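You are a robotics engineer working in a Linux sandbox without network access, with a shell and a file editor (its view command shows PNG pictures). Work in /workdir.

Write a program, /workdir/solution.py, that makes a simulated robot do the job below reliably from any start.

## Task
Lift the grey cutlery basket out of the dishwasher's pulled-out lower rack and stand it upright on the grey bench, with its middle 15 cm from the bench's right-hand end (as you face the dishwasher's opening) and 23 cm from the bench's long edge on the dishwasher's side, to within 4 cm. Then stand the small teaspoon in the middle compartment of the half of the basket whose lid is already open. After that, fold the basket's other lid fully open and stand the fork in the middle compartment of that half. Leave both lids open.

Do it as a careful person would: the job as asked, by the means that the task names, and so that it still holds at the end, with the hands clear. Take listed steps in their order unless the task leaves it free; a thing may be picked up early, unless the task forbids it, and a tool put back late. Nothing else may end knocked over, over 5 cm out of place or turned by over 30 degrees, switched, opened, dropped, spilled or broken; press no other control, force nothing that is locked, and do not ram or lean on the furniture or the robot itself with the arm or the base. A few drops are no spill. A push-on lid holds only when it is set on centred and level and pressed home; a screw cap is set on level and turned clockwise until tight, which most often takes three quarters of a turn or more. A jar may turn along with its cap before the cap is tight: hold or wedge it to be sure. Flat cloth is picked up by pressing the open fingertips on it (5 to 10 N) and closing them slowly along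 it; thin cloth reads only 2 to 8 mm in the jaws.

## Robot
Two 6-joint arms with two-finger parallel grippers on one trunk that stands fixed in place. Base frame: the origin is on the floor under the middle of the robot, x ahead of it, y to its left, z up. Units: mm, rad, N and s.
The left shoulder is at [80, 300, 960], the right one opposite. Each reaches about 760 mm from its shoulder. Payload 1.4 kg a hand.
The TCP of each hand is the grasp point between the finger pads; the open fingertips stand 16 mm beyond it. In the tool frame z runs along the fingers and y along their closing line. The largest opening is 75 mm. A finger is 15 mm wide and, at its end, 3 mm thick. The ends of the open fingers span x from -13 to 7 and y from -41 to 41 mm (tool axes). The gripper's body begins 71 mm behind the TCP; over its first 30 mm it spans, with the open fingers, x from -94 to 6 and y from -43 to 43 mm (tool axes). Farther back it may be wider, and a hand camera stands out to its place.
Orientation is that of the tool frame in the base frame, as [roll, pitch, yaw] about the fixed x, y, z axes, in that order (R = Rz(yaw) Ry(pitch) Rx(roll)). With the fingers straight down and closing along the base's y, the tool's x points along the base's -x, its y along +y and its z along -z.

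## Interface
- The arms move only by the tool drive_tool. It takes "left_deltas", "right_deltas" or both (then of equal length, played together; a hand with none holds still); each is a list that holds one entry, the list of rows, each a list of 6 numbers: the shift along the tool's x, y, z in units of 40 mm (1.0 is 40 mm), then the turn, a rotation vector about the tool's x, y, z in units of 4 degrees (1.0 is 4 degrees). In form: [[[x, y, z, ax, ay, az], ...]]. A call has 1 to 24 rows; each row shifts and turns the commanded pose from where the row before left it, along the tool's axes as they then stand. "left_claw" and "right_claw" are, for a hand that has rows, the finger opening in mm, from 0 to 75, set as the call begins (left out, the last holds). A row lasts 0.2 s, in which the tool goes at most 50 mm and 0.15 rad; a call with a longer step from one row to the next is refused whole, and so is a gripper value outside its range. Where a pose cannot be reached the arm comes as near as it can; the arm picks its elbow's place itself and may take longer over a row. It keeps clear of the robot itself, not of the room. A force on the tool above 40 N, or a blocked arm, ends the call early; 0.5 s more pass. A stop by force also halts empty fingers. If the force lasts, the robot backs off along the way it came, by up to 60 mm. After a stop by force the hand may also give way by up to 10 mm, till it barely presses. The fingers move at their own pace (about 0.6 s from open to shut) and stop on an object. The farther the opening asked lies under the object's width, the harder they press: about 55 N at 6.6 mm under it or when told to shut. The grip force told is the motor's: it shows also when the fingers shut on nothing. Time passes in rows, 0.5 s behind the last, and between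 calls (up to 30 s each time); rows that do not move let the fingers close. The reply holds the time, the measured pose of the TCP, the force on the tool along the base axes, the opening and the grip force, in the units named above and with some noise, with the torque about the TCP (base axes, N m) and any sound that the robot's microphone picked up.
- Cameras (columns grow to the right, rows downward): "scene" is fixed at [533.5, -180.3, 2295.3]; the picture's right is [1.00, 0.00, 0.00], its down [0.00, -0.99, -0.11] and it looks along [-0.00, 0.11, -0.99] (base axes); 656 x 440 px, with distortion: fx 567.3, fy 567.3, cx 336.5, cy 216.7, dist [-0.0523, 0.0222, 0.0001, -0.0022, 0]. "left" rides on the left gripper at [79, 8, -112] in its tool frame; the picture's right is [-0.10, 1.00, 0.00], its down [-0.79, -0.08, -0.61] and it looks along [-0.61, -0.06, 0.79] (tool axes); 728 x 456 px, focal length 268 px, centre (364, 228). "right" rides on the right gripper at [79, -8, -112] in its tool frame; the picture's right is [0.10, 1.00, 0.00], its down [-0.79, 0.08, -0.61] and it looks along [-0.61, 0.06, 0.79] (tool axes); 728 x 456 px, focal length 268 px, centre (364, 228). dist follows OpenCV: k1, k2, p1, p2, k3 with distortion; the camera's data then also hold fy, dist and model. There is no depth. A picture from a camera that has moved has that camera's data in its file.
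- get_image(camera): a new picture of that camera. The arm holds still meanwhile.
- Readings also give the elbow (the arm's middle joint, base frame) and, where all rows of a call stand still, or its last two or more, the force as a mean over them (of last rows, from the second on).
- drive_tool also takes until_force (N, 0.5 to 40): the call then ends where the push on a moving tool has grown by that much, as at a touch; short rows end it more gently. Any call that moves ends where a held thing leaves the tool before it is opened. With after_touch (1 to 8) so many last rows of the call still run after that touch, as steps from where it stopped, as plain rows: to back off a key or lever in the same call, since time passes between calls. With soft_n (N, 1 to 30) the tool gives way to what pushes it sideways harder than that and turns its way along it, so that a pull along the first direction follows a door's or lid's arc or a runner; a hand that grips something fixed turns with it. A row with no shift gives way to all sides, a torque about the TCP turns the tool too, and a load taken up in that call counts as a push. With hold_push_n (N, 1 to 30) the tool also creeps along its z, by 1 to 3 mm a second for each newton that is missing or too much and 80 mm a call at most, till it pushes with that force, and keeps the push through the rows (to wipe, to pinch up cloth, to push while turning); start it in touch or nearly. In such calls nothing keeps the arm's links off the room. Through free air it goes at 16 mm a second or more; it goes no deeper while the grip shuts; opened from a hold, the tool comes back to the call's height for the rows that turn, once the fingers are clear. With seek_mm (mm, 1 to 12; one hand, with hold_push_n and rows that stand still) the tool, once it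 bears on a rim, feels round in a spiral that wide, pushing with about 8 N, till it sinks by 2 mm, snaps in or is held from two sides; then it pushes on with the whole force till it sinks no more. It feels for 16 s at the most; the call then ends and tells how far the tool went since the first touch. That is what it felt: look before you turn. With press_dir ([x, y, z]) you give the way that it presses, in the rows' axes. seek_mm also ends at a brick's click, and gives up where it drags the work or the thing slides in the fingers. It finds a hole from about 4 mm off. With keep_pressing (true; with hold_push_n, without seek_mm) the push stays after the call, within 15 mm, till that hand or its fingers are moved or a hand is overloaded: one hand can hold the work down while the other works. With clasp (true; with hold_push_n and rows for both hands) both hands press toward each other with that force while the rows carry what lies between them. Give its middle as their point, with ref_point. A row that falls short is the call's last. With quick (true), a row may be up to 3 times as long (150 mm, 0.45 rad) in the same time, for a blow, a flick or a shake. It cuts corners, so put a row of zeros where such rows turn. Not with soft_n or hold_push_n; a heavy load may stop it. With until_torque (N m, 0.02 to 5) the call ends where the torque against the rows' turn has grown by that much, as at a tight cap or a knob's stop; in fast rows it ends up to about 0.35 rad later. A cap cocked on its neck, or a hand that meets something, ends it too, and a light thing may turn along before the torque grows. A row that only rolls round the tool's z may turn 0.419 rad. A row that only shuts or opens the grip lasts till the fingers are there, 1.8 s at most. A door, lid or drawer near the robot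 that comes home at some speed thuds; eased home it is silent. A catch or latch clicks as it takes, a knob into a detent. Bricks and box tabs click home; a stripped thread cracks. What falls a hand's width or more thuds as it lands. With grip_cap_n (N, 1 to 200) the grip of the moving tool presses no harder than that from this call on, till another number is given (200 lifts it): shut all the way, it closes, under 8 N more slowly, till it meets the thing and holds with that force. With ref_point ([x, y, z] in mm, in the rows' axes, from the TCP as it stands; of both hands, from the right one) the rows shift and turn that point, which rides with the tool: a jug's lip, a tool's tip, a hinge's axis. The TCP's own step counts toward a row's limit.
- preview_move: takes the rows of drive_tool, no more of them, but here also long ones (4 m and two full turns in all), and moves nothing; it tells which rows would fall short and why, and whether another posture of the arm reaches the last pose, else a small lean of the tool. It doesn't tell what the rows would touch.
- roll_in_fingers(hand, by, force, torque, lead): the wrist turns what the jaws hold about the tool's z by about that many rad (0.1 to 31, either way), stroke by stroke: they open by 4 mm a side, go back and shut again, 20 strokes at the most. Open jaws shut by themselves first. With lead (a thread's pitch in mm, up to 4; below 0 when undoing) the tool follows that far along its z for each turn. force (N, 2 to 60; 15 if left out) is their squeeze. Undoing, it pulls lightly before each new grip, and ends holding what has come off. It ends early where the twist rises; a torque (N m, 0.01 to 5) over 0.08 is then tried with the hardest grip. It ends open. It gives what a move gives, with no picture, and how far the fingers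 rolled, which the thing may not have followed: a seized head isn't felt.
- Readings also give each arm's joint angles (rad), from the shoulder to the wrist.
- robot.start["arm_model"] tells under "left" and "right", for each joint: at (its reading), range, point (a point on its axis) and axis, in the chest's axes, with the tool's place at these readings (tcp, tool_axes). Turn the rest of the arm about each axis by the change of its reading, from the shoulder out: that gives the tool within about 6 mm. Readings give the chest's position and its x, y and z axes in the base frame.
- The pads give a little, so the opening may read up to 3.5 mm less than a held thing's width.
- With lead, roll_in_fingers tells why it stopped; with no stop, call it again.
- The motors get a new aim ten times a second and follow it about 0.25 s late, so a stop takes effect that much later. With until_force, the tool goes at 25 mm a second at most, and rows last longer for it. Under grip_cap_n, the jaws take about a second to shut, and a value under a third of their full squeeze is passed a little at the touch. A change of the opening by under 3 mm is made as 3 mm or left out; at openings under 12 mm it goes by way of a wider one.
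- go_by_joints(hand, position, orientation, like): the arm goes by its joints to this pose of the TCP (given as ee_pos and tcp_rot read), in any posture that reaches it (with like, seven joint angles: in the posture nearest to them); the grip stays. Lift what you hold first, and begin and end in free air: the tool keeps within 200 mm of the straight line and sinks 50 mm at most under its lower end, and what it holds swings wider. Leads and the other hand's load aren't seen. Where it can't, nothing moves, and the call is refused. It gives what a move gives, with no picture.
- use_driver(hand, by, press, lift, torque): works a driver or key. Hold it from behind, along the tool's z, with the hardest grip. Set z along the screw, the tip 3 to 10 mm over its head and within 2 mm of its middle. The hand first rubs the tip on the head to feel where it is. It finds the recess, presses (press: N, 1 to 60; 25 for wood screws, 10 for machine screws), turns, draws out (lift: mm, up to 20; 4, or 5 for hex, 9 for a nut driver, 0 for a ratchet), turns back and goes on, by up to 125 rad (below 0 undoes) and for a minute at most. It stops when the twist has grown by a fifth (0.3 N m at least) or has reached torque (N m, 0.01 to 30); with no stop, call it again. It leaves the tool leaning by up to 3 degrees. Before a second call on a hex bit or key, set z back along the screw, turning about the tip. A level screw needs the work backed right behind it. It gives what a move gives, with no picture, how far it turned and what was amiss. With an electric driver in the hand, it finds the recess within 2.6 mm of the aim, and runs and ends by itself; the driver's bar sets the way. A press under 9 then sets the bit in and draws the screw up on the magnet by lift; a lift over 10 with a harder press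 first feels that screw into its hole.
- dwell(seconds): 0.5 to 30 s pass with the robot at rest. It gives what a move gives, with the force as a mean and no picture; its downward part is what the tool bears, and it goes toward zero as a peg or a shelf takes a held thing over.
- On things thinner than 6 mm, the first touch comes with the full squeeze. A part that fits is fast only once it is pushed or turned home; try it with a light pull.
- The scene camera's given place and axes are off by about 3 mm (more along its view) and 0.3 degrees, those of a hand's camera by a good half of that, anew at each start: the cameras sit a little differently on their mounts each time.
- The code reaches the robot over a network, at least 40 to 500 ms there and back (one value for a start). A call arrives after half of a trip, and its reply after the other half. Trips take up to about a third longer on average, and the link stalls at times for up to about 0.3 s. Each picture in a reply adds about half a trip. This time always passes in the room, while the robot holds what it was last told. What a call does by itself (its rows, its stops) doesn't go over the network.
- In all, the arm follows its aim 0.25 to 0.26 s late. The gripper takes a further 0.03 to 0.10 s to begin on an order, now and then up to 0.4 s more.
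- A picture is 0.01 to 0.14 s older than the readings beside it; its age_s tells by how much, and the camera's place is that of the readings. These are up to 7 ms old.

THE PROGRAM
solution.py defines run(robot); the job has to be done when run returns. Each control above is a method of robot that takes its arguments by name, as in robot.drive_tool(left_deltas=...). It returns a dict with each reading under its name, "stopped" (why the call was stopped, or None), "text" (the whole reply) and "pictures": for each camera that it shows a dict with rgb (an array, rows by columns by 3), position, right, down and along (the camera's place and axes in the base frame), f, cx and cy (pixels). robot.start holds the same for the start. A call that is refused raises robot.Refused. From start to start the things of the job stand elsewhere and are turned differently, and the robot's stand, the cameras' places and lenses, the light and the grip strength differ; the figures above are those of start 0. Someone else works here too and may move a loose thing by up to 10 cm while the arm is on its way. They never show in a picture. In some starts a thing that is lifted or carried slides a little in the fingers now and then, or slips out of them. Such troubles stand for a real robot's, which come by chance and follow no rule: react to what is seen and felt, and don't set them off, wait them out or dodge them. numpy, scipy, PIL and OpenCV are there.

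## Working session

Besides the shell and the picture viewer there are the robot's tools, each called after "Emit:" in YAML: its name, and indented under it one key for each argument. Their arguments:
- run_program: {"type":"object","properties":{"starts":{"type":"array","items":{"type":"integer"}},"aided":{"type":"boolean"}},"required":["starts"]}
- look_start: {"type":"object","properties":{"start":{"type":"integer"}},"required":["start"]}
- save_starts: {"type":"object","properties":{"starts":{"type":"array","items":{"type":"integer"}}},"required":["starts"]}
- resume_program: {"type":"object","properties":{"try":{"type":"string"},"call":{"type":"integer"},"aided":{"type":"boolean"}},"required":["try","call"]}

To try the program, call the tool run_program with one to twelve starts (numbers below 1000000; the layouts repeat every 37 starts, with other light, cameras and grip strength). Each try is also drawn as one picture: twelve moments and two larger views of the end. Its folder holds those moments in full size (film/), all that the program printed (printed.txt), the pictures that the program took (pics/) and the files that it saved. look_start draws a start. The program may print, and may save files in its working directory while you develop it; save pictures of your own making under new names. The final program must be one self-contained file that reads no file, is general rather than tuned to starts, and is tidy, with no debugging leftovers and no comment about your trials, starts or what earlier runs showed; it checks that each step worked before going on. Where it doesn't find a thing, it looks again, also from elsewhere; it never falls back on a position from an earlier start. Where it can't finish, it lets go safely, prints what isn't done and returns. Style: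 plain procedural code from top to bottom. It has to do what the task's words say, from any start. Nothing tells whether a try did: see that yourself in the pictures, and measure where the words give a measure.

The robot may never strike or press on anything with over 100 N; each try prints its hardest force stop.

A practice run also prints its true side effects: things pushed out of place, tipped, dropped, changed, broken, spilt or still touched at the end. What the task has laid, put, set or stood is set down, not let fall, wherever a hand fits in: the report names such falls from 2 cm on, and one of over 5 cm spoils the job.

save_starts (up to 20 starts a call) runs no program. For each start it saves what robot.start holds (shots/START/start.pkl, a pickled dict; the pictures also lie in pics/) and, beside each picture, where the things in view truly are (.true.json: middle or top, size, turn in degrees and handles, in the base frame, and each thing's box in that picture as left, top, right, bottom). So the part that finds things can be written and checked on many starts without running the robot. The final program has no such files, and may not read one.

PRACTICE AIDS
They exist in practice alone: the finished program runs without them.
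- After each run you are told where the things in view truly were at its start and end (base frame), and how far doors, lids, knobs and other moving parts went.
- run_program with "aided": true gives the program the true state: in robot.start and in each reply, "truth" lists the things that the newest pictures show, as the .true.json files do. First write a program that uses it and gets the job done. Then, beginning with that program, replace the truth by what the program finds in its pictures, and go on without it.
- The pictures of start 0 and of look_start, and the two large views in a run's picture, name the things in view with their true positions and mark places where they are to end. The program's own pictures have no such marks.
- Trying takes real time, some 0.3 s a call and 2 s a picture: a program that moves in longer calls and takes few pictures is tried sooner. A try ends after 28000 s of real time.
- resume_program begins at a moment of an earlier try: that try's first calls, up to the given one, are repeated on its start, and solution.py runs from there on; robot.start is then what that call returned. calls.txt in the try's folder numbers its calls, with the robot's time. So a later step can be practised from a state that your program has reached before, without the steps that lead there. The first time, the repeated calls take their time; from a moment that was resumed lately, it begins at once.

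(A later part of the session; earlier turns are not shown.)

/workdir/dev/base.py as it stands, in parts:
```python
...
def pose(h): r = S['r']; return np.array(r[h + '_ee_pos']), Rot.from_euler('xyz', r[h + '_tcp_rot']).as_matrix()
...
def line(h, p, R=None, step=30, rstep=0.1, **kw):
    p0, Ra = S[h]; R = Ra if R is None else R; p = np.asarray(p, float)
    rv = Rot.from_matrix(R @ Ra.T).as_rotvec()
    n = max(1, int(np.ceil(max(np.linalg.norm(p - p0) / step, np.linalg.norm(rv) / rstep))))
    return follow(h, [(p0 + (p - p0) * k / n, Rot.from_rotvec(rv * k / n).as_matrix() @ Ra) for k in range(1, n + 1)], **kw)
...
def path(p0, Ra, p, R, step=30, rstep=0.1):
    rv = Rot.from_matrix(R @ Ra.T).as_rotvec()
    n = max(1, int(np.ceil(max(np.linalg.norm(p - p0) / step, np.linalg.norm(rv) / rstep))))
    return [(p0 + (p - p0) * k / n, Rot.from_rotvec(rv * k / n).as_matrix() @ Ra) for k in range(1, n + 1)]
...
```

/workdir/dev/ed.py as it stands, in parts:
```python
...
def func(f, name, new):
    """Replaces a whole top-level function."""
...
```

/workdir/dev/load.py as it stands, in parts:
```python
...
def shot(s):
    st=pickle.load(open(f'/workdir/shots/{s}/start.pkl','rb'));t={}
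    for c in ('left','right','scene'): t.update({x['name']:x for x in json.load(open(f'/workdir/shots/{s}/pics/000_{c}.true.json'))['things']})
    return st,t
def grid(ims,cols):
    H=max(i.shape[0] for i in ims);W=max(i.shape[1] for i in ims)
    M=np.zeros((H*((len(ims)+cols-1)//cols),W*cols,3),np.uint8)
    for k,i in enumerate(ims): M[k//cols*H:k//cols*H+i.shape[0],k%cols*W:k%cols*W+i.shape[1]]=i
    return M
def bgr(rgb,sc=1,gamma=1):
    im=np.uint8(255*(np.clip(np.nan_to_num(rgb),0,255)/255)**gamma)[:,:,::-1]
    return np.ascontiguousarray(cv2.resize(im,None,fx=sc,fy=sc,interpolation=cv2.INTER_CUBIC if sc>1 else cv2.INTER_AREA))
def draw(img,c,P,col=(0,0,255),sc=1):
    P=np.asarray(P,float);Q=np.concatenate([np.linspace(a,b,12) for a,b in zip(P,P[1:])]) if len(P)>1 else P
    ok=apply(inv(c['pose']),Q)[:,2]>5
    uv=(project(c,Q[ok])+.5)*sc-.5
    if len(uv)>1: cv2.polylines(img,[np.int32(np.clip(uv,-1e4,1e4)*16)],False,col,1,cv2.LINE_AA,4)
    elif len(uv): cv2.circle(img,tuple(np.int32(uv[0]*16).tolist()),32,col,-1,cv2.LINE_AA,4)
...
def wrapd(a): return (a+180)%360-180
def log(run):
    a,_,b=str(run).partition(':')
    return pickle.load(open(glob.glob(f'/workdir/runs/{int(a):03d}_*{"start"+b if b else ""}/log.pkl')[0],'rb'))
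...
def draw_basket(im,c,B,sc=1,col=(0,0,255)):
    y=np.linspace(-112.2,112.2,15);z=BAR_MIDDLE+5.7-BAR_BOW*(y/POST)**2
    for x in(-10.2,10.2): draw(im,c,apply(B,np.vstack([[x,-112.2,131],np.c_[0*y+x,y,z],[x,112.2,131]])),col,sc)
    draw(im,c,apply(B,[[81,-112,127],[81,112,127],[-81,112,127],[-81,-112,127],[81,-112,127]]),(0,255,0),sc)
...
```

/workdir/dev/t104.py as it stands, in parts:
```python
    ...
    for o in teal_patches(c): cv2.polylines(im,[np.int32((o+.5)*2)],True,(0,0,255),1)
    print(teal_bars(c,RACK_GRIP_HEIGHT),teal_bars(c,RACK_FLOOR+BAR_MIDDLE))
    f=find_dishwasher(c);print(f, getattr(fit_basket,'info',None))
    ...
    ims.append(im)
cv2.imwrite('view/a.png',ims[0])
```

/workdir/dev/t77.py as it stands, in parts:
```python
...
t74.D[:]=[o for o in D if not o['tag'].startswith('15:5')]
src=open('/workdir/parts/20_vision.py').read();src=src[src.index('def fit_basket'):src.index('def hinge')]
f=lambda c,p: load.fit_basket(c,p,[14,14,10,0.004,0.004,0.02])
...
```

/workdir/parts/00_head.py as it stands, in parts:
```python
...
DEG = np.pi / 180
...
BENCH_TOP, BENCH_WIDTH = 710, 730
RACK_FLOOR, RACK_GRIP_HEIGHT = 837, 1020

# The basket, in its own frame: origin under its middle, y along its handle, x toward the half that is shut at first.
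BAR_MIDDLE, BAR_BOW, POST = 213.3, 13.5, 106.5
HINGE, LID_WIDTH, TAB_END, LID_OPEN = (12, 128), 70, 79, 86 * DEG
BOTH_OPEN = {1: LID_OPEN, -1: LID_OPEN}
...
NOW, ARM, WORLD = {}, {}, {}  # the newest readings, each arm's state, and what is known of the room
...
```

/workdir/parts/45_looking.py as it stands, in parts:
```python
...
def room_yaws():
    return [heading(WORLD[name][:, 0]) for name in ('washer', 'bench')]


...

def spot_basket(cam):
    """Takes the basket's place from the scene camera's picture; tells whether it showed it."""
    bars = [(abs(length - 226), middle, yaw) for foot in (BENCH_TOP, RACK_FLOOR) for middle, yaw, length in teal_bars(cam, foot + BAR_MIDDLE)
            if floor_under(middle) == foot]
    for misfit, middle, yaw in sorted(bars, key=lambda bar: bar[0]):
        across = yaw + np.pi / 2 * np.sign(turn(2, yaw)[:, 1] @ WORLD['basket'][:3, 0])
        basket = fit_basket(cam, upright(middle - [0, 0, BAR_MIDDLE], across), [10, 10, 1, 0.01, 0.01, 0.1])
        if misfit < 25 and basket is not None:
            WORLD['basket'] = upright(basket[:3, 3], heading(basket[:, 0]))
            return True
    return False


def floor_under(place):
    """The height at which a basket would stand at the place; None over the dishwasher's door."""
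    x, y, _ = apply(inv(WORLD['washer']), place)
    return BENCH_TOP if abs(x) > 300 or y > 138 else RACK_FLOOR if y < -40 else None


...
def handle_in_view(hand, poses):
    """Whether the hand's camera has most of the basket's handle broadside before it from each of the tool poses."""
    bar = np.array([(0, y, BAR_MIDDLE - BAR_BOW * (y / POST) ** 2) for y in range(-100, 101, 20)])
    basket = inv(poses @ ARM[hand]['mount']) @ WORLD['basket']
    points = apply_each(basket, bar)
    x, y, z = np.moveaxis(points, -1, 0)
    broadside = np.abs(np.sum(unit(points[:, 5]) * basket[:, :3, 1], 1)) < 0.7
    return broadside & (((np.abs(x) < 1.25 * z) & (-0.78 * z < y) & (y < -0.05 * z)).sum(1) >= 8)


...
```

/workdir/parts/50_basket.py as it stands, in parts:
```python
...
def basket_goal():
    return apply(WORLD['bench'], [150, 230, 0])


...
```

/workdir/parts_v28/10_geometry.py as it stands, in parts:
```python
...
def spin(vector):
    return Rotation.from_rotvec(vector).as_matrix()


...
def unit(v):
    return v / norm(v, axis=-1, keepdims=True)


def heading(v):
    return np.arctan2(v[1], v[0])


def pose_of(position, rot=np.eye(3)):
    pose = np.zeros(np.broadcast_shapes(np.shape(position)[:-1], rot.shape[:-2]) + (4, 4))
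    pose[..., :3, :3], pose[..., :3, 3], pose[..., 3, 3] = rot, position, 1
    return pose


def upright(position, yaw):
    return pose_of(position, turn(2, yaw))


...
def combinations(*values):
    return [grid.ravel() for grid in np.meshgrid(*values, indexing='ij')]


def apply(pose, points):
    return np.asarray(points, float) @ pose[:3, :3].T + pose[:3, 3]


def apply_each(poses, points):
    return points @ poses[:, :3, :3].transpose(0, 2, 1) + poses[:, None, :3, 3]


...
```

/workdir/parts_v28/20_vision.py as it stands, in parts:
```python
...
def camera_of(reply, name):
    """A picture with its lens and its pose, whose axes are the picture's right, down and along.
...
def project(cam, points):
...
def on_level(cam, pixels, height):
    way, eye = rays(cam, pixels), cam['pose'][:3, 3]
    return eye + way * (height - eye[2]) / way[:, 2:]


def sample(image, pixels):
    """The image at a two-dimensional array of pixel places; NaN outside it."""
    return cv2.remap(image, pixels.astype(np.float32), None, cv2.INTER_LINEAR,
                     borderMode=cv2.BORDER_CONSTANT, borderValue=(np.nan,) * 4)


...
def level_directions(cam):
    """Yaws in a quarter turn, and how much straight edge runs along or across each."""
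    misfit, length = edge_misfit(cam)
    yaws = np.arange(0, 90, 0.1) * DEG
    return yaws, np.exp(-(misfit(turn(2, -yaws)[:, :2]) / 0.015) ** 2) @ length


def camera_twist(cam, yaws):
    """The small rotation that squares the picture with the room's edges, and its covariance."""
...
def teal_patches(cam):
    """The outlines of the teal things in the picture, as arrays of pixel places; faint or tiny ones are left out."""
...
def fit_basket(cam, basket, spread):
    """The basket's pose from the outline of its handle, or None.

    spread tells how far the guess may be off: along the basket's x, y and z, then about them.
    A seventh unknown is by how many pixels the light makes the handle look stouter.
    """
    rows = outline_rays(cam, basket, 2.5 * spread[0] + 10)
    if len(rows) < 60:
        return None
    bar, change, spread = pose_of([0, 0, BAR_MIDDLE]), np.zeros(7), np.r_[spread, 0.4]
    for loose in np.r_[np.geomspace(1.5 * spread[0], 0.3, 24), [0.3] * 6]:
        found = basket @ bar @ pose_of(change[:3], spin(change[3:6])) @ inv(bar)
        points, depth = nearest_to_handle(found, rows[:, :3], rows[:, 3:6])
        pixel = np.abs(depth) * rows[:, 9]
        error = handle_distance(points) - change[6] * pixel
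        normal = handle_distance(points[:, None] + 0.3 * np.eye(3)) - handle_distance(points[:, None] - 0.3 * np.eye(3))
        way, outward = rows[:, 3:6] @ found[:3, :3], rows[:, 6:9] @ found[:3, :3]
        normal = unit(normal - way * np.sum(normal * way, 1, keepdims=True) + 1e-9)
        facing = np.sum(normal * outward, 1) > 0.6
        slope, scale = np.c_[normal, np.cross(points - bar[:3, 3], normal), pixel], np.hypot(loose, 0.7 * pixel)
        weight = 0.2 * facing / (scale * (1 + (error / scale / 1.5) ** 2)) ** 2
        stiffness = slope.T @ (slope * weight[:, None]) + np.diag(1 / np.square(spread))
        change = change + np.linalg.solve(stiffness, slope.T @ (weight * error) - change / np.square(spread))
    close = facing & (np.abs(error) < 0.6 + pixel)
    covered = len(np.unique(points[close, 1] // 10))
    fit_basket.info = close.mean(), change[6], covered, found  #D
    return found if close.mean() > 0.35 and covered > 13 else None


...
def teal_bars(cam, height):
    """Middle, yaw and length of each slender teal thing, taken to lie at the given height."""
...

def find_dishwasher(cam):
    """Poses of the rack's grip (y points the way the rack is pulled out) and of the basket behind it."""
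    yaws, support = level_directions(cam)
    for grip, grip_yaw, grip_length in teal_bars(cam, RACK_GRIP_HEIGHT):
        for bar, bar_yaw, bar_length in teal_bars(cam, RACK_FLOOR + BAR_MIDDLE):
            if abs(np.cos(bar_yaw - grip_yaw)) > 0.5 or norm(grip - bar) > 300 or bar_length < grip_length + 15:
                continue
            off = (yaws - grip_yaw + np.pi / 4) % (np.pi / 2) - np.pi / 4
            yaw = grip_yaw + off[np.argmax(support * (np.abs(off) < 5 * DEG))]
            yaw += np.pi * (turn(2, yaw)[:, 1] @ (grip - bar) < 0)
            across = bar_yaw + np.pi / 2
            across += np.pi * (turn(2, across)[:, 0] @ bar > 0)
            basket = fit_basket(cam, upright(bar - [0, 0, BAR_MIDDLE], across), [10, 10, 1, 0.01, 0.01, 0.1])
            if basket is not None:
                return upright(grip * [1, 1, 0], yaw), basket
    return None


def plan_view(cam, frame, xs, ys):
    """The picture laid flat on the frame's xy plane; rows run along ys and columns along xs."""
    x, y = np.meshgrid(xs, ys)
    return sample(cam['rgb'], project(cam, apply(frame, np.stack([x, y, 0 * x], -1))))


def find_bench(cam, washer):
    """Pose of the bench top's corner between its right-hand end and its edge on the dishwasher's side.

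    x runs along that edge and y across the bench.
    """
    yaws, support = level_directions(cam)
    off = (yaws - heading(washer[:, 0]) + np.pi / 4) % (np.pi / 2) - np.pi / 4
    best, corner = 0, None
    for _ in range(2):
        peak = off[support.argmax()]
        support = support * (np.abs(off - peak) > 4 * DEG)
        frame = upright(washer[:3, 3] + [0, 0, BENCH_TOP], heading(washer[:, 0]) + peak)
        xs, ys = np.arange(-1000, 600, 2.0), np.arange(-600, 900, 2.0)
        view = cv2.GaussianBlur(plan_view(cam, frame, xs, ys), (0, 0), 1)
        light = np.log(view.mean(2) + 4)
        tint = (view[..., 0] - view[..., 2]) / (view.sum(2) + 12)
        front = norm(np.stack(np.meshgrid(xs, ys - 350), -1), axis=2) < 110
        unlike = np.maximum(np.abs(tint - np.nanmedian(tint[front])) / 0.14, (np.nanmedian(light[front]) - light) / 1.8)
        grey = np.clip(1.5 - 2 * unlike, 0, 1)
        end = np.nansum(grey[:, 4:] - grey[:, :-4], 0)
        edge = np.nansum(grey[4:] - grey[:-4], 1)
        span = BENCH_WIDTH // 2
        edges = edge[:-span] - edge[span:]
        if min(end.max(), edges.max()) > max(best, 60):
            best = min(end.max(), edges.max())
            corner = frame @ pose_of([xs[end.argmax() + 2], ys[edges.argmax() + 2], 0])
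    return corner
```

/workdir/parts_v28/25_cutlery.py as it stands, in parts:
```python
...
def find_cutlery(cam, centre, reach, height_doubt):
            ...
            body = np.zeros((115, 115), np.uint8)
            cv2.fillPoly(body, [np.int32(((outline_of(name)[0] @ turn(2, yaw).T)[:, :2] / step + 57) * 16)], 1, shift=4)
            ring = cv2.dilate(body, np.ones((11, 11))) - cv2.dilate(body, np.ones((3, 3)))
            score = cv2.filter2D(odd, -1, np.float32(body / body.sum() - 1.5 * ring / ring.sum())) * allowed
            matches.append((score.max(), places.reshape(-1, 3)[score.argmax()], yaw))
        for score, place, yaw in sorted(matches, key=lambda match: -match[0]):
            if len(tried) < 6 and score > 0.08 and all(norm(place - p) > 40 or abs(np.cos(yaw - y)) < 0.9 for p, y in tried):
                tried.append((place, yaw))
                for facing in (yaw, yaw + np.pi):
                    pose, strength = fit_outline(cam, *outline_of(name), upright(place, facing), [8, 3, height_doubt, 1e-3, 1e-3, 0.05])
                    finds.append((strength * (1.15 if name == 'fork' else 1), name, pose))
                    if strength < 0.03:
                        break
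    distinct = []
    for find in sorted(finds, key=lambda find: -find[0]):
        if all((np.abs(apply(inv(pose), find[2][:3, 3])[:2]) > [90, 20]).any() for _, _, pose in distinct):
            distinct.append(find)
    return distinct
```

```bash
cd /workdir && export OMP_NUM_THREADS=1 OPENBLAS_NUM_THREADS=1; cat > dev/t106.py <<'E'
from load import *
import os
# survey on saved starts
todo=sorted(map(int,os.listdir('shots'))) if len(sys.argv)<2 or sys.argv[1] in('a','b') else list(map(int,sys.argv[1:]))
if sys.argv[1:]==['a']: todo=todo[::2]
if sys.argv[1:]==['b']: todo=todo[1::2]
for s in todo:
    st,t=shot(s);p=st['pictures']['scene'];cam=camera_of(st,'scene');WORLD.clear();t0=time.time()
    msg='';
    for squared in (False,True):
        found=find_dishwasher(cam);bench=find_bench(cam,found[0]) if found else None
        if bench is None: msg='FAIL %s %s'%(squared,'washer' if not found else 'bench');break
        WORLD.update(washer=found[0],basket=found[1],bench=bench)
        if not squared: cam['pose'][:3,:3]=spin(camera_twist(cam,room_yaws())[0])@cam['pose'][:3,:3]
    if not msg:
        b=t['cutlery basket'];B=t['loading bench'];T=upright(B['top'],(B['yaw']+180)*DEG)
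        goal=apply(T,[-810+150,-355+230,0])
        eb=WORLD['basket'][:2,3]-b['centre'][:2];eg=(basket_goal()-goal)[:2]
        w=apply(inv(upright(b['centre'],(b['yaw']+180)*DEG)),WORLD['washer'][:3,3])[:2]
        msg='basket %s yaw %.1f goal %s rel %s benchyaw %.1f washer %s %.1f'%(eb,wrapd(heading(WORLD['basket'][:,0])/DEG-b['yaw']),eg,eg-eb,wrapd(heading(WORLD['bench'][:,0])/DEG-B['yaw']-180),w,wrapd(heading(WORLD['washer'][:,0])/DEG-b['yaw']-180))
        if norm(eb)>20 or norm(eg-eb)>12: msg='BAD '+msg
    print(s,s%37,np.round(p['position']),round(p['f']),msg,'%.1fs'%(time.time()-t0),flush=True)
E
(python3 dev/t106.py a > /tmp/sa.txt 2>&1 &); python3 dev/t106.py b > /tmp/sb.txt 2>&1; sleep 8; cat /tmp/sa.txt /tmp/sb.txt | sort -n > /tmp/s.txt; wc -l /tmp/s.txt; head -8 /tmp/s.txt; grep -E "FAIL|BAD|Error" /tmp/s.txt
```

```text
101 /tmp/s.txt
                            ~^^^^^^^^^^^^^^^^^
                            ~^^^^^^^^^^^^^^^^^
    b=t['cutlery basket'];B=t['loading bench'];T=upright(B['top'],(B['yaw']+180)*DEG)
    b=t['cutlery basket'];B=t['loading bench'];T=upright(B['top'],(B['yaw']+180)*DEG)
  File "/workdir/dev/t106.py", line 16, in <module>
  File "/workdir/dev/t106.py", line 16, in <module>
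0 0 [ 534. -180. 2295.] 567 BAD basket [ 2.2 -1.1] yaw 0.2 goal [ -6.3 -10.4] rel [-8.5 -9.3] benchyaw 0.1 washer [ 31.  161.8] 0.1 0.8s
KeyError: 'loading bench'
0 0 [ 534. -180. 2295.] 567 BAD basket [ 2.2 -1.1] yaw 0.2 goal [ -6.3 -10.4] rel [-8.5 -9.3] benchyaw 0.1 washer [ 31.  161.8] 0.1 0.8s
KeyError: 'loading bench'
KeyError: 'loading bench'
1 1 [ 174.  -55. 1935.] 495 BAD basket [ 0.3 -1.7] yaw 0.5 goal [ -6.5 -18.4] rel [ -6.8 -16.7] benchyaw 0.2 washer [ 31.1 160.6] 0.4 0.8s
3 3 [ 261.  -40. 1938.] 566 BAD basket [ 1.7 -1.3] yaw 0.1 goal [ -5.5 -14.1] rel [ -7.3 -12.7] benchyaw 0.1 washer [ 34. 161.] 0.2 0.8s
5 5 [ 186. -249. 1919.] 567 BAD basket [-1.1  2. ] yaw 0.1 goal [-9.  -8.7] rel [ -7.9 -10.6] benchyaw -0.1 washer [ 31.  166.2] 0.0 0.8s
6 6 [ 202. -103. 1883.] 555 BAD basket [-5.5 -1.3] yaw -0.1 goal [-14.  -10.2] rel [-8.5 -8.9] benchyaw -0.1 washer [ 28.4 164. ] 0.1 0.8s
10 10 [ 280. -201. 1911.] 567 BAD basket [1.5 1.4] yaw 0.2 goal [ -2.9 -12. ] rel [ -4.3 -13.4] benchyaw -0.1 washer [ 33.4 165.5] -0.1 0.8s
11 11 [ 506. -365. 2286.] 567 BAD basket [ 4.2 -4.5] yaw 0.4 goal [ -0.9 -16.9] rel [ -5.2 -12.4] benchyaw 0.1 washer [ 34.3 162.3] 0.3 0.7s
12 12 [ 607. -324. 1931.] 469 BAD basket [1.8 1.7] yaw 0.3 goal [ -3.5 -13. ] rel [ -5.3 -14.8] benchyaw 0.1 washer [ 30.8 165.3] 0.1 0.7s
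14 14 [ 316.  -44. 1957.] 478 BAD basket [-1.  -0.6] yaw 0.1 goal [ -6.7 -15.4] rel [ -5.7 -14.9] benchyaw -0.2 washer [ 30.7 160.5] 0.0 0.7s
15 15 [ 110. -244. 2268.] 567 BAD basket [ 0.6 -4.1] yaw -0.0 goal [ -3.8 -17.7] rel [ -4.4 -13.7] benchyaw -0.1 washer [ 32.9 163.6] 0.0 0.7s
17 17 [  54.    2. 2237.] 567 BAD basket [ 4.4 -3. ] yaw 0.0 goal [ -5.5 -10.6] rel [-9.9 -7.5] benchyaw 0.1 washer [ 36.2 161.1] 0.3 0.7s
20 20 [ 494. -349. 2283.] 567 BAD basket [ 1.  -3.7] yaw 0.2 goal [ -2.5 -18.2] rel [ -3.5 -14.5] benchyaw -0.2 washer [ 31.6 157.8] -0.2 0.7s
21 21 [ 596. -130. 1900.] 440 BAD basket [-2.9 -0.2] yaw 0.2 goal [-10.9 -10.9] rel [ -8.  -10.8] benchyaw 0.2 washer [ 25.9 162.8] 0.3 0.7s
22 22 [ 188. -291. 2029.] 489 BAD basket [ 2.7 -3.7] yaw 0.2 goal [-10.6  -4.6] rel [-13.3  -0.9] benchyaw 0.2 washer [ 35.9 164.4] 0.2 0.8s
23 23 [ 104. -182. 2007.] 500 BAD basket [-4.7  7.1] yaw 0.1 goal [-17.6  -0.1] rel [-12.9  -7.2] benchyaw -0.1 washer [ 23.5 163.1] 0.1 0.7s
24 24 [ 227.  -40. 1913.] 390 BAD basket [-4.1  3.1] yaw 0.3 goal [ -8.6 -11.5] rel [ -4.5 -14.6] benchyaw 0.0 washer [ 26.1 162.8] 0.2 0.7s
25 25 [  50. -182. 2183.] 567 BAD basket [-1.2 -4.3] yaw -0.0 goal [ -5.7 -15.7] rel [ -4.6 -11.4] benchyaw -0.2 washer [ 31.2 162.4] -0.2 0.7s
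26 26 [ 522. -301. 2271.] 567 BAD basket [ 2.9 -2.7] yaw 0.5 goal [ -2.5 -17.1] rel [ -5.4 -14.4] benchyaw 0.2 washer [ 32.1 164.3] 0.3 0.7s
27 27 [ 381.  -60. 1920.] 502 BAD basket [ 2.7 -1.5] yaw -0.0 goal [-8.2 -8.3] rel [-10.9  -6.9] benchyaw 0.1 washer [ 34.8 163. ] 0.0 0.8s
28 28 [ 167. -213. 1902.] 540 BAD basket [ 1.7 -0.5] yaw 0.6 goal [ -3.  -21.5] rel [ -4.6 -20.9] benchyaw 0.3 washer [ 32.2 162.7] 0.3 0.8s
29 29 [ 177.  -58. 2261.] 555 BAD basket [ 1.5 -3.9] yaw 0.3 goal [ -4.4 -16.6] rel [ -5.9 -12.7] benchyaw 0.1 washer [ 33.8 158.3] 0.1 0.7s
31 31 [ 600.  -52. 1984.] 565 BAD basket [-2.4 -6.2] yaw 0.2 goal [-10.1 -21.3] rel [ -7.7 -15.1] benchyaw -0.1 washer [ 28.8 154.7] 0.1 0.7s
33 33 [ 125. -202. 2253.] 567 BAD basket [ 5.7 -1.3] yaw 0.3 goal [-4.5 -9. ] rel [-10.2  -7.7] benchyaw 0.1 washer [ 37.  169.1] 0.2 0.7s
36 36 [ 581.  -22. 2312.] 567 BAD basket [ 1.4 -2.3] yaw 0.2 goal [ -3.4 -17.9] rel [ -4.8 -15.7] benchyaw 0.2 washer [ 30.6 158.9] 0.2 0.7s
46 9 [ 611.  645. 1796.] 397 FAIL False washer 0.1s
1000 1 [ 561. -106. 2330.] 567 BAD basket [1.6 3.5] yaw 0.3 goal [-6.3 -7.7] rel [ -7.9 -11.2] benchyaw 0.1 washer [ 29.7 166.4] 0.2 0.7s
1001 2 [ 504. -290. 2285.] 567 BAD basket [ 5.7 -2.3] yaw 0.7 goal [ -2.3 -13.5] rel [ -8.  -11.2] benchyaw 0.3 washer [ 34.2 165.3] 0.4 0.7s
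1002 3 [ 137. -147. 1884.] 567 BAD basket [ 0.2 -0.2] yaw 0.3 goal [ -1.2 -19.3] rel [ -1.4 -19.1] benchyaw -0.1 washer [ 32.4 159.8] -0.1 0.7s
1004 5 [ 604. -101. 1992.] 502 BAD basket [ 3.5 -1. ] yaw 0.1 goal [ -4.9 -12. ] rel [ -8.3 -10.9] benchyaw 0.2 washer [ 32.6 161.5] 0.2 0.7s
1005 6 [ 512. -282. 2257.] 567 BAD basket [-0.9 -1.1] yaw 0.2 goal [ -7.2 -12.8] rel [ -6.3 -11.7] benchyaw -0.2 washer [ 28.5 166.7] -0.1 0.7s
1006 7 [ 256. -103. 1903.] 561 BAD basket [0.7 3.3] yaw 0.2 goal [-5.3 -8. ] rel [ -6.  -11.3] benchyaw 0.0 washer [ 31.3 172. ] 0.1 0.8s
1007 8 [ 173.  -14. 2192.] 567 BAD basket [-7.7  0.2] yaw -0.0 goal [-11.8 -14.7] rel [ -4.1 -14.8] benchyaw -0.1 washer [ 24.  158.2] -0.1 0.8s
1009 10 [ 229.  -53. 1920.] 560 BAD basket [2.3 1.7] yaw 0.1 goal [ -3.2 -11.5] rel [ -5.6 -13.3] benchyaw 0.2 washer [ 33.5 164.2] 0.2 0.8s
1010 11 [  33. -233. 2221.] 567 BAD basket [1.6 7. ] yaw 0.2 goal [-8.4 -1.8] rel [-10.   -8.8] benchyaw 0.3 washer [ 29.7 174.1] 0.4 0.8s
1011 12 [ 588. -244. 2310.] 567 BAD basket [ 5.5 -2.7] yaw 0.6 goal [  0.6 -20. ] rel [ -5.  -17.3] benchyaw 0.3 washer [ 34.3 160.6] 0.4 0.8s
1014 15 [ 573. -100. 1987.] 462 BAD basket [5.8 3.4] yaw 0.3 goal [ -0.2 -11.2] rel [ -6.  -14.6] benchyaw 0.1 washer [ 34.1 166.1] 0.3 0.7s
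1015 16 [ 594. -371. 1886.] 426 BAD basket [-4.7 -0.7] yaw 0.3 goal [ -9.1 -15.3] rel [ -4.4 -14.5] benchyaw 0.0 washer [ 26.1 161. ] -0.1 0.8s
1018 19 [ 282. -109. 1895.] 476 BAD basket [-0.9 -1.4] yaw -0.0 goal [ -4.5 -16. ] rel [ -3.6 -14.6] benchyaw -0.2 washer [ 31.4 166.3] -0.1 0.8s
1019 20 [ 590. -100. 1977.] 481 BAD basket [-0.2  5.2] yaw 0.4 goal [ -5.3 -14.1] rel [ -5.1 -19.4] benchyaw 0.5 washer [ 26.8 166.2] 0.5 0.7s
1021 22 [  14.  -13. 2321.] 567 BAD basket [-0.4  6.8] yaw 0.1 goal [-13.1  -0.8] rel [-12.7  -7.6] benchyaw 0.1 washer [ 25.2 163.7] 0.2 0.8s
1022 23 [ 160. -219. 2023.] 495 BAD basket [-0.5  2.3] yaw 0.3 goal [-17.1  -5.2] rel [-16.7  -7.5] benchyaw 0.4 washer [ 28.  162.7] 0.4 0.7s
1025 26 [ 309. -105. 1932.] 567 BAD basket [ 4.9 -0.1] yaw 0.2 goal [ -2.5 -12. ] rel [ -7.4 -11.9] benchyaw 0.1 washer [ 36.2 172. ] 0.2 0.7s
1026 27 [ 655. -131. 1928.] 511 BAD basket [-1.5  1. ] yaw 0.1 goal [ -5.8 -13.1] rel [ -4.3 -14.1] benchyaw 0.1 washer [ 27.2 162.2] 0.1 0.7s
1028 29 [ 178.  -47. 1902.] 373 BAD basket [ 1.1 -3. ] yaw -0.2 goal [ -3.2 -15.1] rel [ -4.3 -12. ] benchyaw -0.2 washer [ 34.5 159.8] -0.2 0.7s
1029 30 [ 289. -134. 1925.] 567 BAD basket [-1.   2.4] yaw 0.1 goal [ -5.5 -14.2] rel [ -4.5 -16.6] benchyaw 0.0 washer [ 29.7 169.3] 0.1 0.8s
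1030 31 [ 128. -160. 1915.] 567 BAD basket [-2.7 -0.4] yaw 0.0 goal [ -5.9 -15.2] rel [ -3.2 -14.8] benchyaw -0.2 washer [ 29.5 160.4] -0.2 0.8s
1031 32 [ 565. -160. 2268.] 567 BAD basket [ 0.9 -1.3] yaw 0.3 goal [ -3.4 -16.4] rel [ -4.4 -15.1] benchyaw 0.2 washer [ 30.2 160.4] 0.2 0.7s
1033 34 [ 236. -206. 1875.] 552 BAD basket [-2.1  8.6] yaw -0.0 goal [-7.1 -3.8] rel [ -5.  -12.4] benchyaw -0.1 washer [ 27.7 170.4] -0.1 0.8s
1034 35 [ 381.  159. 1938.] 408 BAD basket [-0.6 -0.2] yaw -0.1 goal [ -7.8 -13.4] rel [ -7.2 -13.2] benchyaw 0.1 washer [ 31.2 163. ] 0.4 0.8s
1037 1 [ 141. -170. 1910.] 567 BAD basket [2.3 1.2] yaw 0.3 goal [ -1.9 -15.1] rel [ -4.1 -16.3] benchyaw 0.0 washer [ 33.1 163. ] 0.1 0.8s
1039 3 [ 185. -156. 1901.] 567 BAD basket [-0.2 -5.5] yaw 0.2 goal [ -7.8 -17.4] rel [ -7.6 -12. ] benchyaw 0.0 washer [ 33.8 160.8] 0.0 0.8s
1041 5 [ 607.  -98. 1992.] 449 BAD basket [-1.3  1.6] yaw 0.1 goal [-8.7 -7.9] rel [-7.3 -9.5] benchyaw 0.0 washer [ 28.1 162.9] 0.0 0.8s
1043 7 [ 108.    5. 2231.] 567 BAD basket [-2.4 -3.4] yaw 0.1 goal [-10.1 -15.7] rel [ -7.7 -12.3] benchyaw -0.1 washer [ 29.8 158.7] 0.1 0.8s
1045 9 [ 761. -420. 2245.] 567 BAD basket [-3.6  4.6] yaw -0.1 goal [-9.4 -9.4] rel [ -5.9 -14. ] benchyaw 0.0 washer [ 28.2 167.6] 0.2 0.7s
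1047 11 [ 169. -176. 1903.] 567 BAD basket [-2.  -6.9] yaw -0.1 goal [ -7.3 -22.5] rel [ -5.3 -15.6] benchyaw -0.2 washer [ 32.4 159.8] -0.1 0.7s
1051 15 [ 291. -110. 1966.] 567 BAD basket [3.6 3. ] yaw 0.1 goal [  0.9 -13.7] rel [ -2.7 -16.6] benchyaw -0.1 washer [ 33.6 163.9] 0.0 0.7s
1055 19 [ 272. -188. 1880.] 530 BAD basket [-2.7 -1.7] yaw -0.3 goal [ -7.3 -13.3] rel [ -4.6 -11.6] benchyaw -0.4 washer [ 29.8 160.9] -0.3 0.8s
1059 23 [ 411. -149. 2039.] 408 BAD basket [-0.1 -2.4] yaw -0.2 goal [-13.7  -6.6] rel [-13.5  -4.3] benchyaw 0.1 washer [ 34.3 159.5] 0.1 0.7s
1061 25 [ 308. -117. 1898.] 567 BAD basket [ 3.1 -1. ] yaw 0.2 goal [ -6.  -10.3] rel [-9.1 -9.3] benchyaw 0.1 washer [ 34.8 171.3] 0.2 0.7s
1063 27 [ 330.  157. 1890.] 385 BAD basket [-3.5  0.3] yaw 0.0 goal [ -8.3 -15.4] rel [ -4.8 -15.8] benchyaw 0.1 washer [ 27.9 157.9] 0.3 0.7s
1065 29 [ 560. -288. 1882.] 440 BAD basket [-3.1  3.3] yaw 0.4 goal [-8.5 -9.9] rel [ -5.4 -13.1] benchyaw 0.0 washer [ 25.8 164.4] 0.0 0.6s
1069 33 [ 338.  -44. 1957.] 567 BAD basket [-0.3  5.8] yaw 0.3 goal [ -5.4 -13.1] rel [ -5.2 -18.9] benchyaw 0.3 washer [ 28.7 166.2] 0.3 0.7s
```

```bash
cd /workdir && export OMP_NUM_THREADS=1 OPENBLAS_NUM_THREADS=1; sed -i "s/\[-810+150,-355+230,0\]/[-820+150,-365+230,0]/; s/B=t\['loading bench'\]/B=t.get('loading bench') or shot(s%37)[1]['loading bench']/; s/b=t\['cutlery basket'\]/b=shot(s%37)[1]['cutlery basket']/" dev/t106.py; (python3 dev/t106.py a > /tmp/sa.txt 2>&1 &); python3 dev/t106.py b > /tmp/sb.txt 2>&1; sleep 8; cat /tmp/sa.txt /tmp/sb.txt | sort -n > /tmp/s.txt; wc -l /tmp/s.txt; grep -E "FAIL|BAD|Error" /tmp/s.txt; echo; awk '{print $3,$4,$5,$6,$7}' /tmp/s.txt | tr -d '[]' | awk '{ if ($2>250 || $2<-430 || $1>700 || $1<0 || $3<1850) print}'
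```

```text
137 /tmp/s.txt
28 28 [ 167. -213. 1902.] 540 BAD basket [ 1.7 -0.5] yaw 0.6 goal [  7.  -11.5] rel [  5.4 -10.9] benchyaw 0.3 washer [ 32.2 162.7] 0.3 0.9s
46 9 [ 611.  645. 1796.] 397 FAIL False washer 0.1s
1002 3 [ 137. -147. 1884.] 567 BAD basket [ 0.2 -0.2] yaw 0.3 goal [ 8.8 -9.3] rel [ 8.6 -9.1] benchyaw -0.1 washer [ 32.4 159.8] -0.1 0.8s
1078 5 [ 647.   72. 1984.] 567 BAD basket [4.6 3.1] yaw -0.0 goal [ 212.3 -302.9] rel [ 207.7 -306. ] benchyaw -14.9 washer [ 33.2 165.6] 0.1 0.9s

 611. 645. 1796. 397
 207. -186. 1843. 552
 761. -420. 2245. 567
 804. -395. 2223. 567
 314. 172. 1843. 382
```

```bash
cd /workdir && export OMP_NUM_THREADS=1 OPENBLAS_NUM_THREADS=1; cat > dev/t107.py <<'E'
from load import *
ims=[]
for s in map(int,sys.argv[1:]):
    st,t=shot(s);c=camera_of(st,'scene');im=bgr(c['rgb'],1)
    f=find_dishwasher(c)
    if f:
        draw_basket(im,c,f[1]);B=find_bench(c,f[0])
        draw(im,c,apply(f[0],[[-90,0,1020],[90,0,1020]]),(0,255,255))
        if B is not None: draw(im,c,apply(B,[[1600,0,0],[0,0,0],[0,730,0],[1600,730,0]]))
    cv2.putText(im,str(s),(4,14),0,.5,(0,255,255));ims.append(im)
cv2.imwrite('view/a.png',grid(ims,2))
E
python3 dev/t107.py 1078 1045 28 1002
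```

```text
(no output)
```

View /workdir/view/a.png

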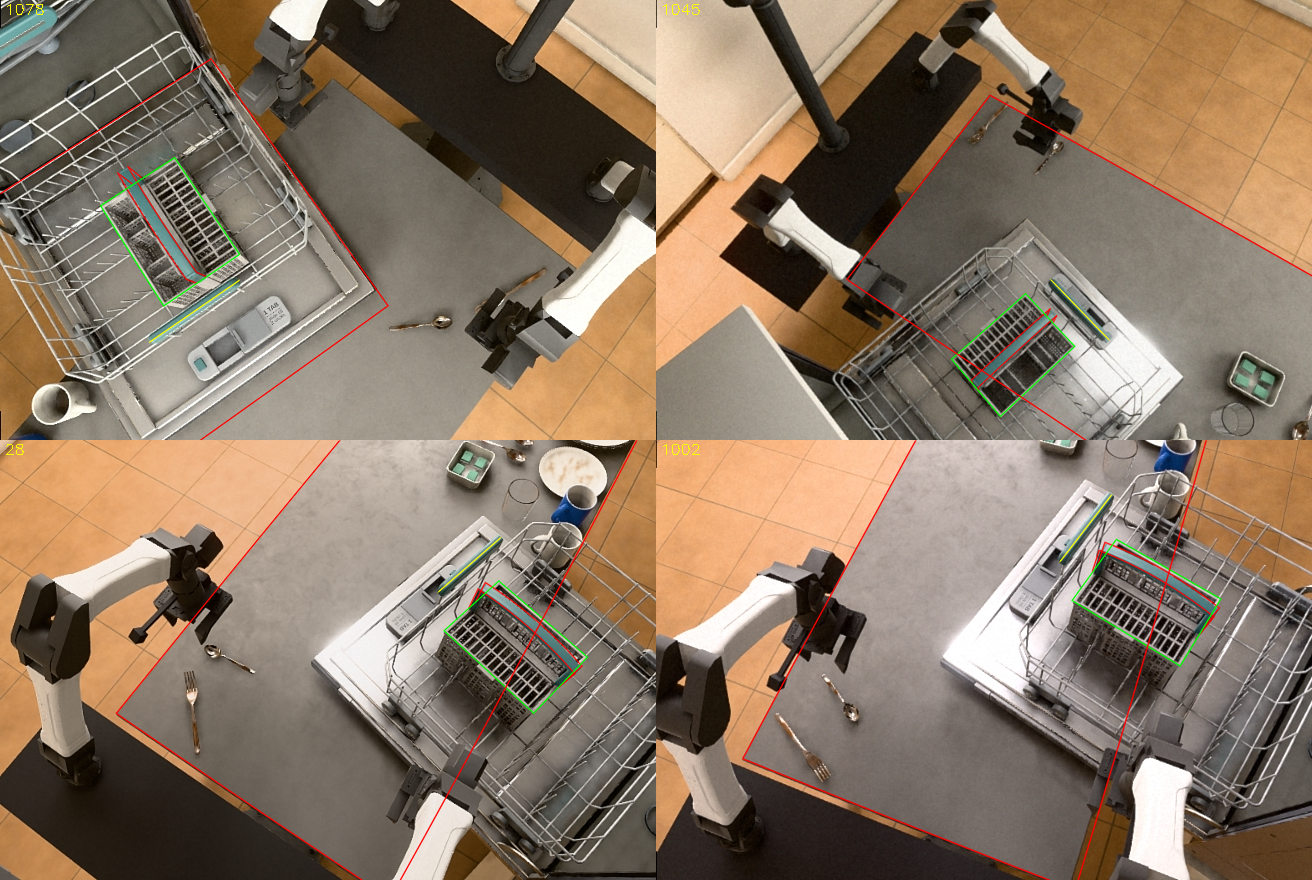

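```bash
cd /workdir && export OMP_NUM_THREADS=1 OPENBLAS_NUM_THREADS=1; cat > /tmp/t.py <<'E'
import sys;sys.path.insert(0,'/workdir/dev')
from load import *
R=[]
for s in list(range(37)):
    st,t=shot(s);c=camera_of(st,'scene');f=find_dishwasher(c)
    for g,y,l in teal_bars(c,1020):
        if norm((g-f[0][:3,3])[:2])<5: R.append(l)
print(np.round(sorted(R)))
E
python3 /tmp/t.py; cp /tmp/s.txt /tmp/s_old.txt
cat > /tmp/e.py <<'E'
import sys;sys.path.insert(0,'/workdir/dev');from ed import *
func('20','teal_bars','''def teal_bars(cam, line, heights):
    """Poses at which a line of points that runs along y lies on teal, with none beside it or beyond its ends; the best first."""
    teal = np.zeros(cam['rgb'].shape[:2], np.float32)
    for outline in teal_patches(cam):
        cv2.fillPoly(teal, [np.int32(outline * 16)], 1, shift=4)
    pixels = np.argwhere(teal)[:, ::-1]
    if not len(pixels):
        return []
    middle, pixels = line[len(line) // 2], np.random.default_rng(0).permutation(pixels)[:2000 // len(heights)]
    places = np.vstack([on_level(cam, pixels, height + middle[2]) - middle for height in heights])
    poses = upright(places[:, None], np.arange(0, 180, 4) * DEG).reshape(-1, 4, 4)
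    points = np.vstack([line, line[::2] + [26, 0, 0], line[::2] - [26, 0, 0], line[[0, -1]] + [[0, -22, 0], [0, 22, 0]]])
    weights = np.r_[np.full(len(line), 1 / len(line)), np.full(len(line) + 1, -1 / len(line)), -0.15, -0.15]
    seen = sample(cv2.GaussianBlur(teal, (0, 0), 1.5), project(cam, apply_each(poses, points)).reshape(len(places), -1, 2))
    fit, bars = np.nan_to_num(seen).reshape(len(poses), -1) @ weights, []
    while fit.max() > 0.35 and len(bars) < 5:
        best = poses[fit.argmax()]
        same = (norm(poses[:, :3, 3] - best[:3, 3], axis=1) < 100) & (np.abs(poses[:, :3, 0] @ best[:3, 0]) > 0.8)
        bars.append(pose_of(poses[same & (fit > fit.max() - 0.04), :3, 3].mean(0), best[:3, :3]))
        fit[same] = 0
    return bars


def facing(pose, axis, way):
    """The pose, turned half round if need be so that the axis has a part along the way."""
    return pose @ upright([0, 0, 0], np.pi * (pose[:3, axis] @ way < 0))
''')
func('20','find_dishwasher','''def find_dishwasher(cam):
    """Poses of the rack's grip (y points the way the rack is pulled out) and of the basket behind it."""
    yaws, support = level_directions(cam)
    handles = teal_bars(cam, HANDLE, [RACK_FLOOR])
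    for grip in teal_bars(cam, RACK_GRIP, [0]):
        for handle in handles:
            behind, aside, _ = np.abs(apply(inv(grip), handle[:3, 3]))
            if 100 < behind < 400 and aside < 140 and abs(grip[:3, 0] @ handle[:3, 0]) < 0.5:
                off = (yaws - heading(grip[:, 1]) + np.pi / 4) % (np.pi / 2) - np.pi / 4
                washer = upright(grip[:3, 3], heading(grip[:, 1]) + off[np.argmax(support * (np.abs(off) < 7 * DEG))])
                basket = fit_basket(cam, facing(handle, 0, -handle[:3, 3]), FROM_ABOVE)
                if basket is not None:
                    return facing(washer, 1, (grip - handle)[:3, 3]), basket
    return None
''')
func('20','plan_view','')
func('20','find_bench','''def find_bench(cam, washer):
    """Pose of the bench top's corner between its right-hand end and its edge on the dishwasher's side.

    x runs along that edge and y across the bench.
    """
    yaws, support = level_directions(cam)
    off = (yaws - heading(washer[:, 0]) + np.pi / 4) % (np.pi / 2) - np.pi / 4
    corners = np.c_[tuple(combinations([-315, 315], [-500, 150], [BENCH_TOP, 820]))]
    rgb = cv2.fillConvexPoly(cam['rgb'].copy(), cv2.convexHull(np.int32(project(cam, apply(washer, corners)))), (np.nan,) * 3)
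    x, y = np.meshgrid(np.arange(-1000, 0, 2.0), np.arange(-600, 900, 2.0))
    front, span = np.hypot(x + 100, y - 330) < 150, BENCH_WIDTH // 2
    best, corner = 60, None
    for _ in range(3):
        peak = off[support.argmax()]
        support = support * (np.abs(off - peak) > 4 * DEG)
        frame = upright(washer[:3, 3] + [0, 0, BENCH_TOP], heading(washer[:, 0]) + peak)
        view = cv2.GaussianBlur(sample(rgb, project(cam, apply(frame, np.stack([x, y, 0 * x], -1)))), (0, 0), 1)
        light = np.log(view.mean(2) + 4)
        tint = (view[..., 0] - view[..., 2]) / (view.sum(2) + 12)
        unlike = np.maximum(np.abs(tint - np.nanmedian(tint[front])) / 0.14, (np.nanmedian(light[front]) - light) / 1.8)
        grey = np.clip(1.5 - 2 * unlike, 0, 1)
        end = np.nansum(grey[:, 4:] - grey[:, :-4], 0)
        edge = np.nansum(grey[4:] - grey[:-4], 1)
        edges = edge[:-span] - edge[span:]
        if min(end.max(), edges.max()) > best:
            best, corner = min(end.max(), edges.max()), frame @ pose_of([x[0, end.argmax() + 2], y[edges.argmax() + 2, 0], 0])
    return corner
''')
sub('20',"x, y = np.meshgrid(np.arange(-1000, 0, 2.0)","x, y = np.meshgrid(np.arange(-1000, 600, 2.0)")
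sub('20',"np.hypot(x + 100, y - 330) < 150","np.hypot(x, y - 350) < 110")
sub('20',"""        facing = np.sum(normal * outward, 1) > 0.6""","""        agrees = np.sum(normal * outward, 1) > 0.6""")
sub('20',"weight = 0.2 * facing /","weight = 0.2 * agrees /")
sub('20',"close = facing &","close = agrees &")
sub('25',"for facing in (yaw, yaw + np.pi):","for way in (yaw, yaw + np.pi):")
sub('25',"upright(place, facing)","upright(place, way)")
sub('00',"RACK_FLOOR, RACK_GRIP_HEIGHT = 837, 1020\n","RACK_FLOOR, RACK_GRIP = 837, np.array([(0, y, 1020) for y in range(-84, 85, 14)])\n")
sub('00',"HINGE, LID_WIDTH,","HANDLE = np.array([(0, y, BAR_MIDDLE - BAR_BOW * (y / POST) ** 2) for y in range(-102, 103, 17)])\nFROM_ABOVE = [10, 10, 1, 0.01, 0.01, 0.1]  # how far a first guess from the scene camera may be off\nHINGE, LID_WIDTH,")
func('45','spot_basket','''def spot_basket(cam):
    """Takes the basket's place from the scene camera's picture; tells whether it showed it."""
    for floor in (BENCH_TOP, RACK_FLOOR):
        for handle in teal_bars(cam, HANDLE, [floor]):
            basket = fit_basket(cam, facing(handle, 0, WORLD['basket'][:3, 0]), FROM_ABOVE) if floor_under(handle[:3, 3]) == floor else None
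            if basket is not None:
                WORLD['basket'] = upright(basket[:3, 3], heading(basket[:, 0]))
                return True
    return False
''')
sub('20',"def teal_bars(cam, line, heights):","def teal_bars(cam, line, height=0):")
sub('20',"""    middle, pixels = line[len(line) // 2], np.random.default_rng(0).permutation(pixels)[:2000 // len(heights)]
    places = np.vstack([on_level(cam, pixels, height + middle[2]) - middle for height in heights])
""","""    middle = line[len(line) // 2]
    places = on_level(cam, np.random.default_rng(0).permutation(pixels)[:1500], height + middle[2]) - middle
""")
sub('20',"teal_bars(cam, HANDLE, [RACK_FLOOR])","teal_bars(cam, HANDLE, RACK_FLOOR)")
sub('20',"teal_bars(cam, RACK_GRIP, [0])","teal_bars(cam, RACK_GRIP)")
sub('45',"teal_bars(cam, HANDLE, [floor])","teal_bars(cam, HANDLE, floor)")
sub('45',"""    bar = np.array([(0, y, BAR_MIDDLE - BAR_BOW * (y / POST) ** 2) for y in range(-100, 101, 20)])
""","")
sub('45',"points = apply_each(basket, bar)","points = apply_each(basket, HANDLE)")
sub('45',"unit(points[:, 5])","unit(points[:, 6])")
sub('45',".sum(1) >= 8)",".mean(1) > 0.68)")
E
python3 /tmp/e.py;  (python3 dev/t106.py a > /tmp/sa.txt 2>&1 &); python3 dev/t106.py b > /tmp/sb.txt 2>&1; sleep 8; cat /tmp/sa.txt /tmp/sb.txt | sort -n > /tmp/s.txt; wc -l /tmp/s.txt; grep -E "FAIL|BAD|Error" /tmp/s.txt; grep -E "^(46|1078|0|1|2) " /tmp/s.txt
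```

```text
[174. 175. 177. 177. 177. 177. 178. 178. 178. 179. 182. 182. 183. 183. 183. 183. 183. 183. 183. 184. 184. 184. 184. 184. 184. 184. 184. 184. 185. 185. 185. 185. 185.
 186. 186. 186. 186.]
141 /tmp/s.txt
33 33 [ 125. -202. 2253.] 567 FAIL True bench 1.9s
34 34 [ 172. -175. 2230.] 567 FAIL False bench 0.7s
1002 3 [ 137. -147. 1884.] 567 BAD basket [ 0.2 -0.2] yaw 0.3 goal [ 8.  -9.9] rel [ 7.8 -9.7] benchyaw -0.1 washer [ 31.9 159. ] -0.1 1.5s
1078 5 [ 647.   72. 1984.] 567 BAD basket [4.4 3.4] yaw -0.0 goal [ 9.  94.5] rel [ 4.6 91.1] benchyaw 0.1 washer [ 33.5 165.5] 0.1 1.5s
0 0 [ 534. -180. 2295.] 567 basket [ 2.2 -1.1] yaw 0.2 goal [ 4.2 -0.3] rel [2.  0.8] benchyaw 0.1 washer [ 31.4 162.2] 0.1 1.9s
1 1 [ 174.  -55. 1935.] 495 basket [ 0.3 -1.7] yaw 0.5 goal [ 5.2 -8.8] rel [ 4.9 -7.1] benchyaw 0.2 washer [ 30.9 160.1] 0.4 1.9s
2 2 [ 382.  158. 1934.] 426 basket [4.3 0.3] yaw -0.4 goal [10.8 -0.1] rel [ 6.6 -0.4] benchyaw -0.2 washer [ 38.1 161.7] -0.2 1.9s
46 9 [ 611.  645. 1796.] 397 basket [0.5 0.5] yaw -0.0 goal [ 8.3 -0.9] rel [ 7.8 -1.5] benchyaw 0.0 washer [ 31.2 162.7] 0.2 1.5s
1078 5 [ 647.   72. 1984.] 567 BAD basket [4.4 3.4] yaw -0.0 goal [ 9.  94.5] rel [ 4.6 91.1] benchyaw 0.1 washer [ 33.5 165.5] 0.1 1.5s
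```

```bash
cd /workdir && export OMP_NUM_THREADS=1 OPENBLAS_NUM_THREADS=1; grep -v "^[0-9]" /tmp/s.txt; cat > dev/t108.py <<'E'
from load import *
# bench evidence maps
import inspect
src=open('parts/20_vision.py').read();src=src[src.index('def find_bench'):].replace("        if min(end.max()","        DBG.append((peak,grey,view,end,edges))\n        if min(end.max()")
DBG=[];exec(src);ims=[]
for s in map(int,sys.argv[1:]):
    st,t=shot(s);c=camera_of(st,'scene');f=find_dishwasher(c);DBG.clear();B=find_bench(c,f[0])
    print(s,[(round(p/DEG,1),round(e.max()),round(g.max()),g.argmax()*2-596) for p,_,_,e,g in DBG])
    p,grey,view,e,g=min(DBG,key=lambda d:abs(d[0]-15*DEG))
    ims+=[bgr(view,.5),bgr(np.dstack([np.nan_to_num(grey,nan=0.0)*255]*2+[np.isnan(grey)*100+np.nan_to_num(grey)*255]),.5)]
cv2.imwrite('view/a.png',grid(ims,4))
E
python3 dev/t108.py 33 34 1078 1045
```

```text
  unlike = np.maximum(np.abs(tint - np.nanmedian(tint[front])) / 0.14, (np.nanmedian(light[front]) - light) / 1.8)
  unlike = np.maximum(np.abs(tint - np.nanmedian(tint[front])) / 0.14, (np.nanmedian(light[front]) - light) / 1.8)
/workdir/parts/20_vision.py:249: RuntimeWarning: All-NaN slice encountered
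/workdir/parts/20_vision.py:249: RuntimeWarning: All-NaN slice encountered
33 [(np.float64(0.0), 147, 96, np.int64(-550)), (np.float64(15.0), 291, 347, np.int64(-192)), (np.float64(26.4), 61, 67, np.int64(-204))]
34 [(np.float64(0.0), 61, 37, np.int64(-204)), (np.float64(14.9), 0, 0, np.int64(-596)), (np.float64(29.8), 0, 0, np.int64(-596))]
1078 [(np.float64(0.0), 31, 68, np.int64(-280)), (np.float64(15.0), 333, 82, np.int64(-100)), (np.float64(4.0), 43, 112, np.int64(-224))]
1045 [(np.float64(0.0), 52, 129, np.int64(-148)), (np.float64(14.8), 277, 516, np.int64(-196)), (np.float64(5.8), 52, 67, np.int64(-80))]<string>:20: RuntimeWarning: All-NaN slice encountered
```

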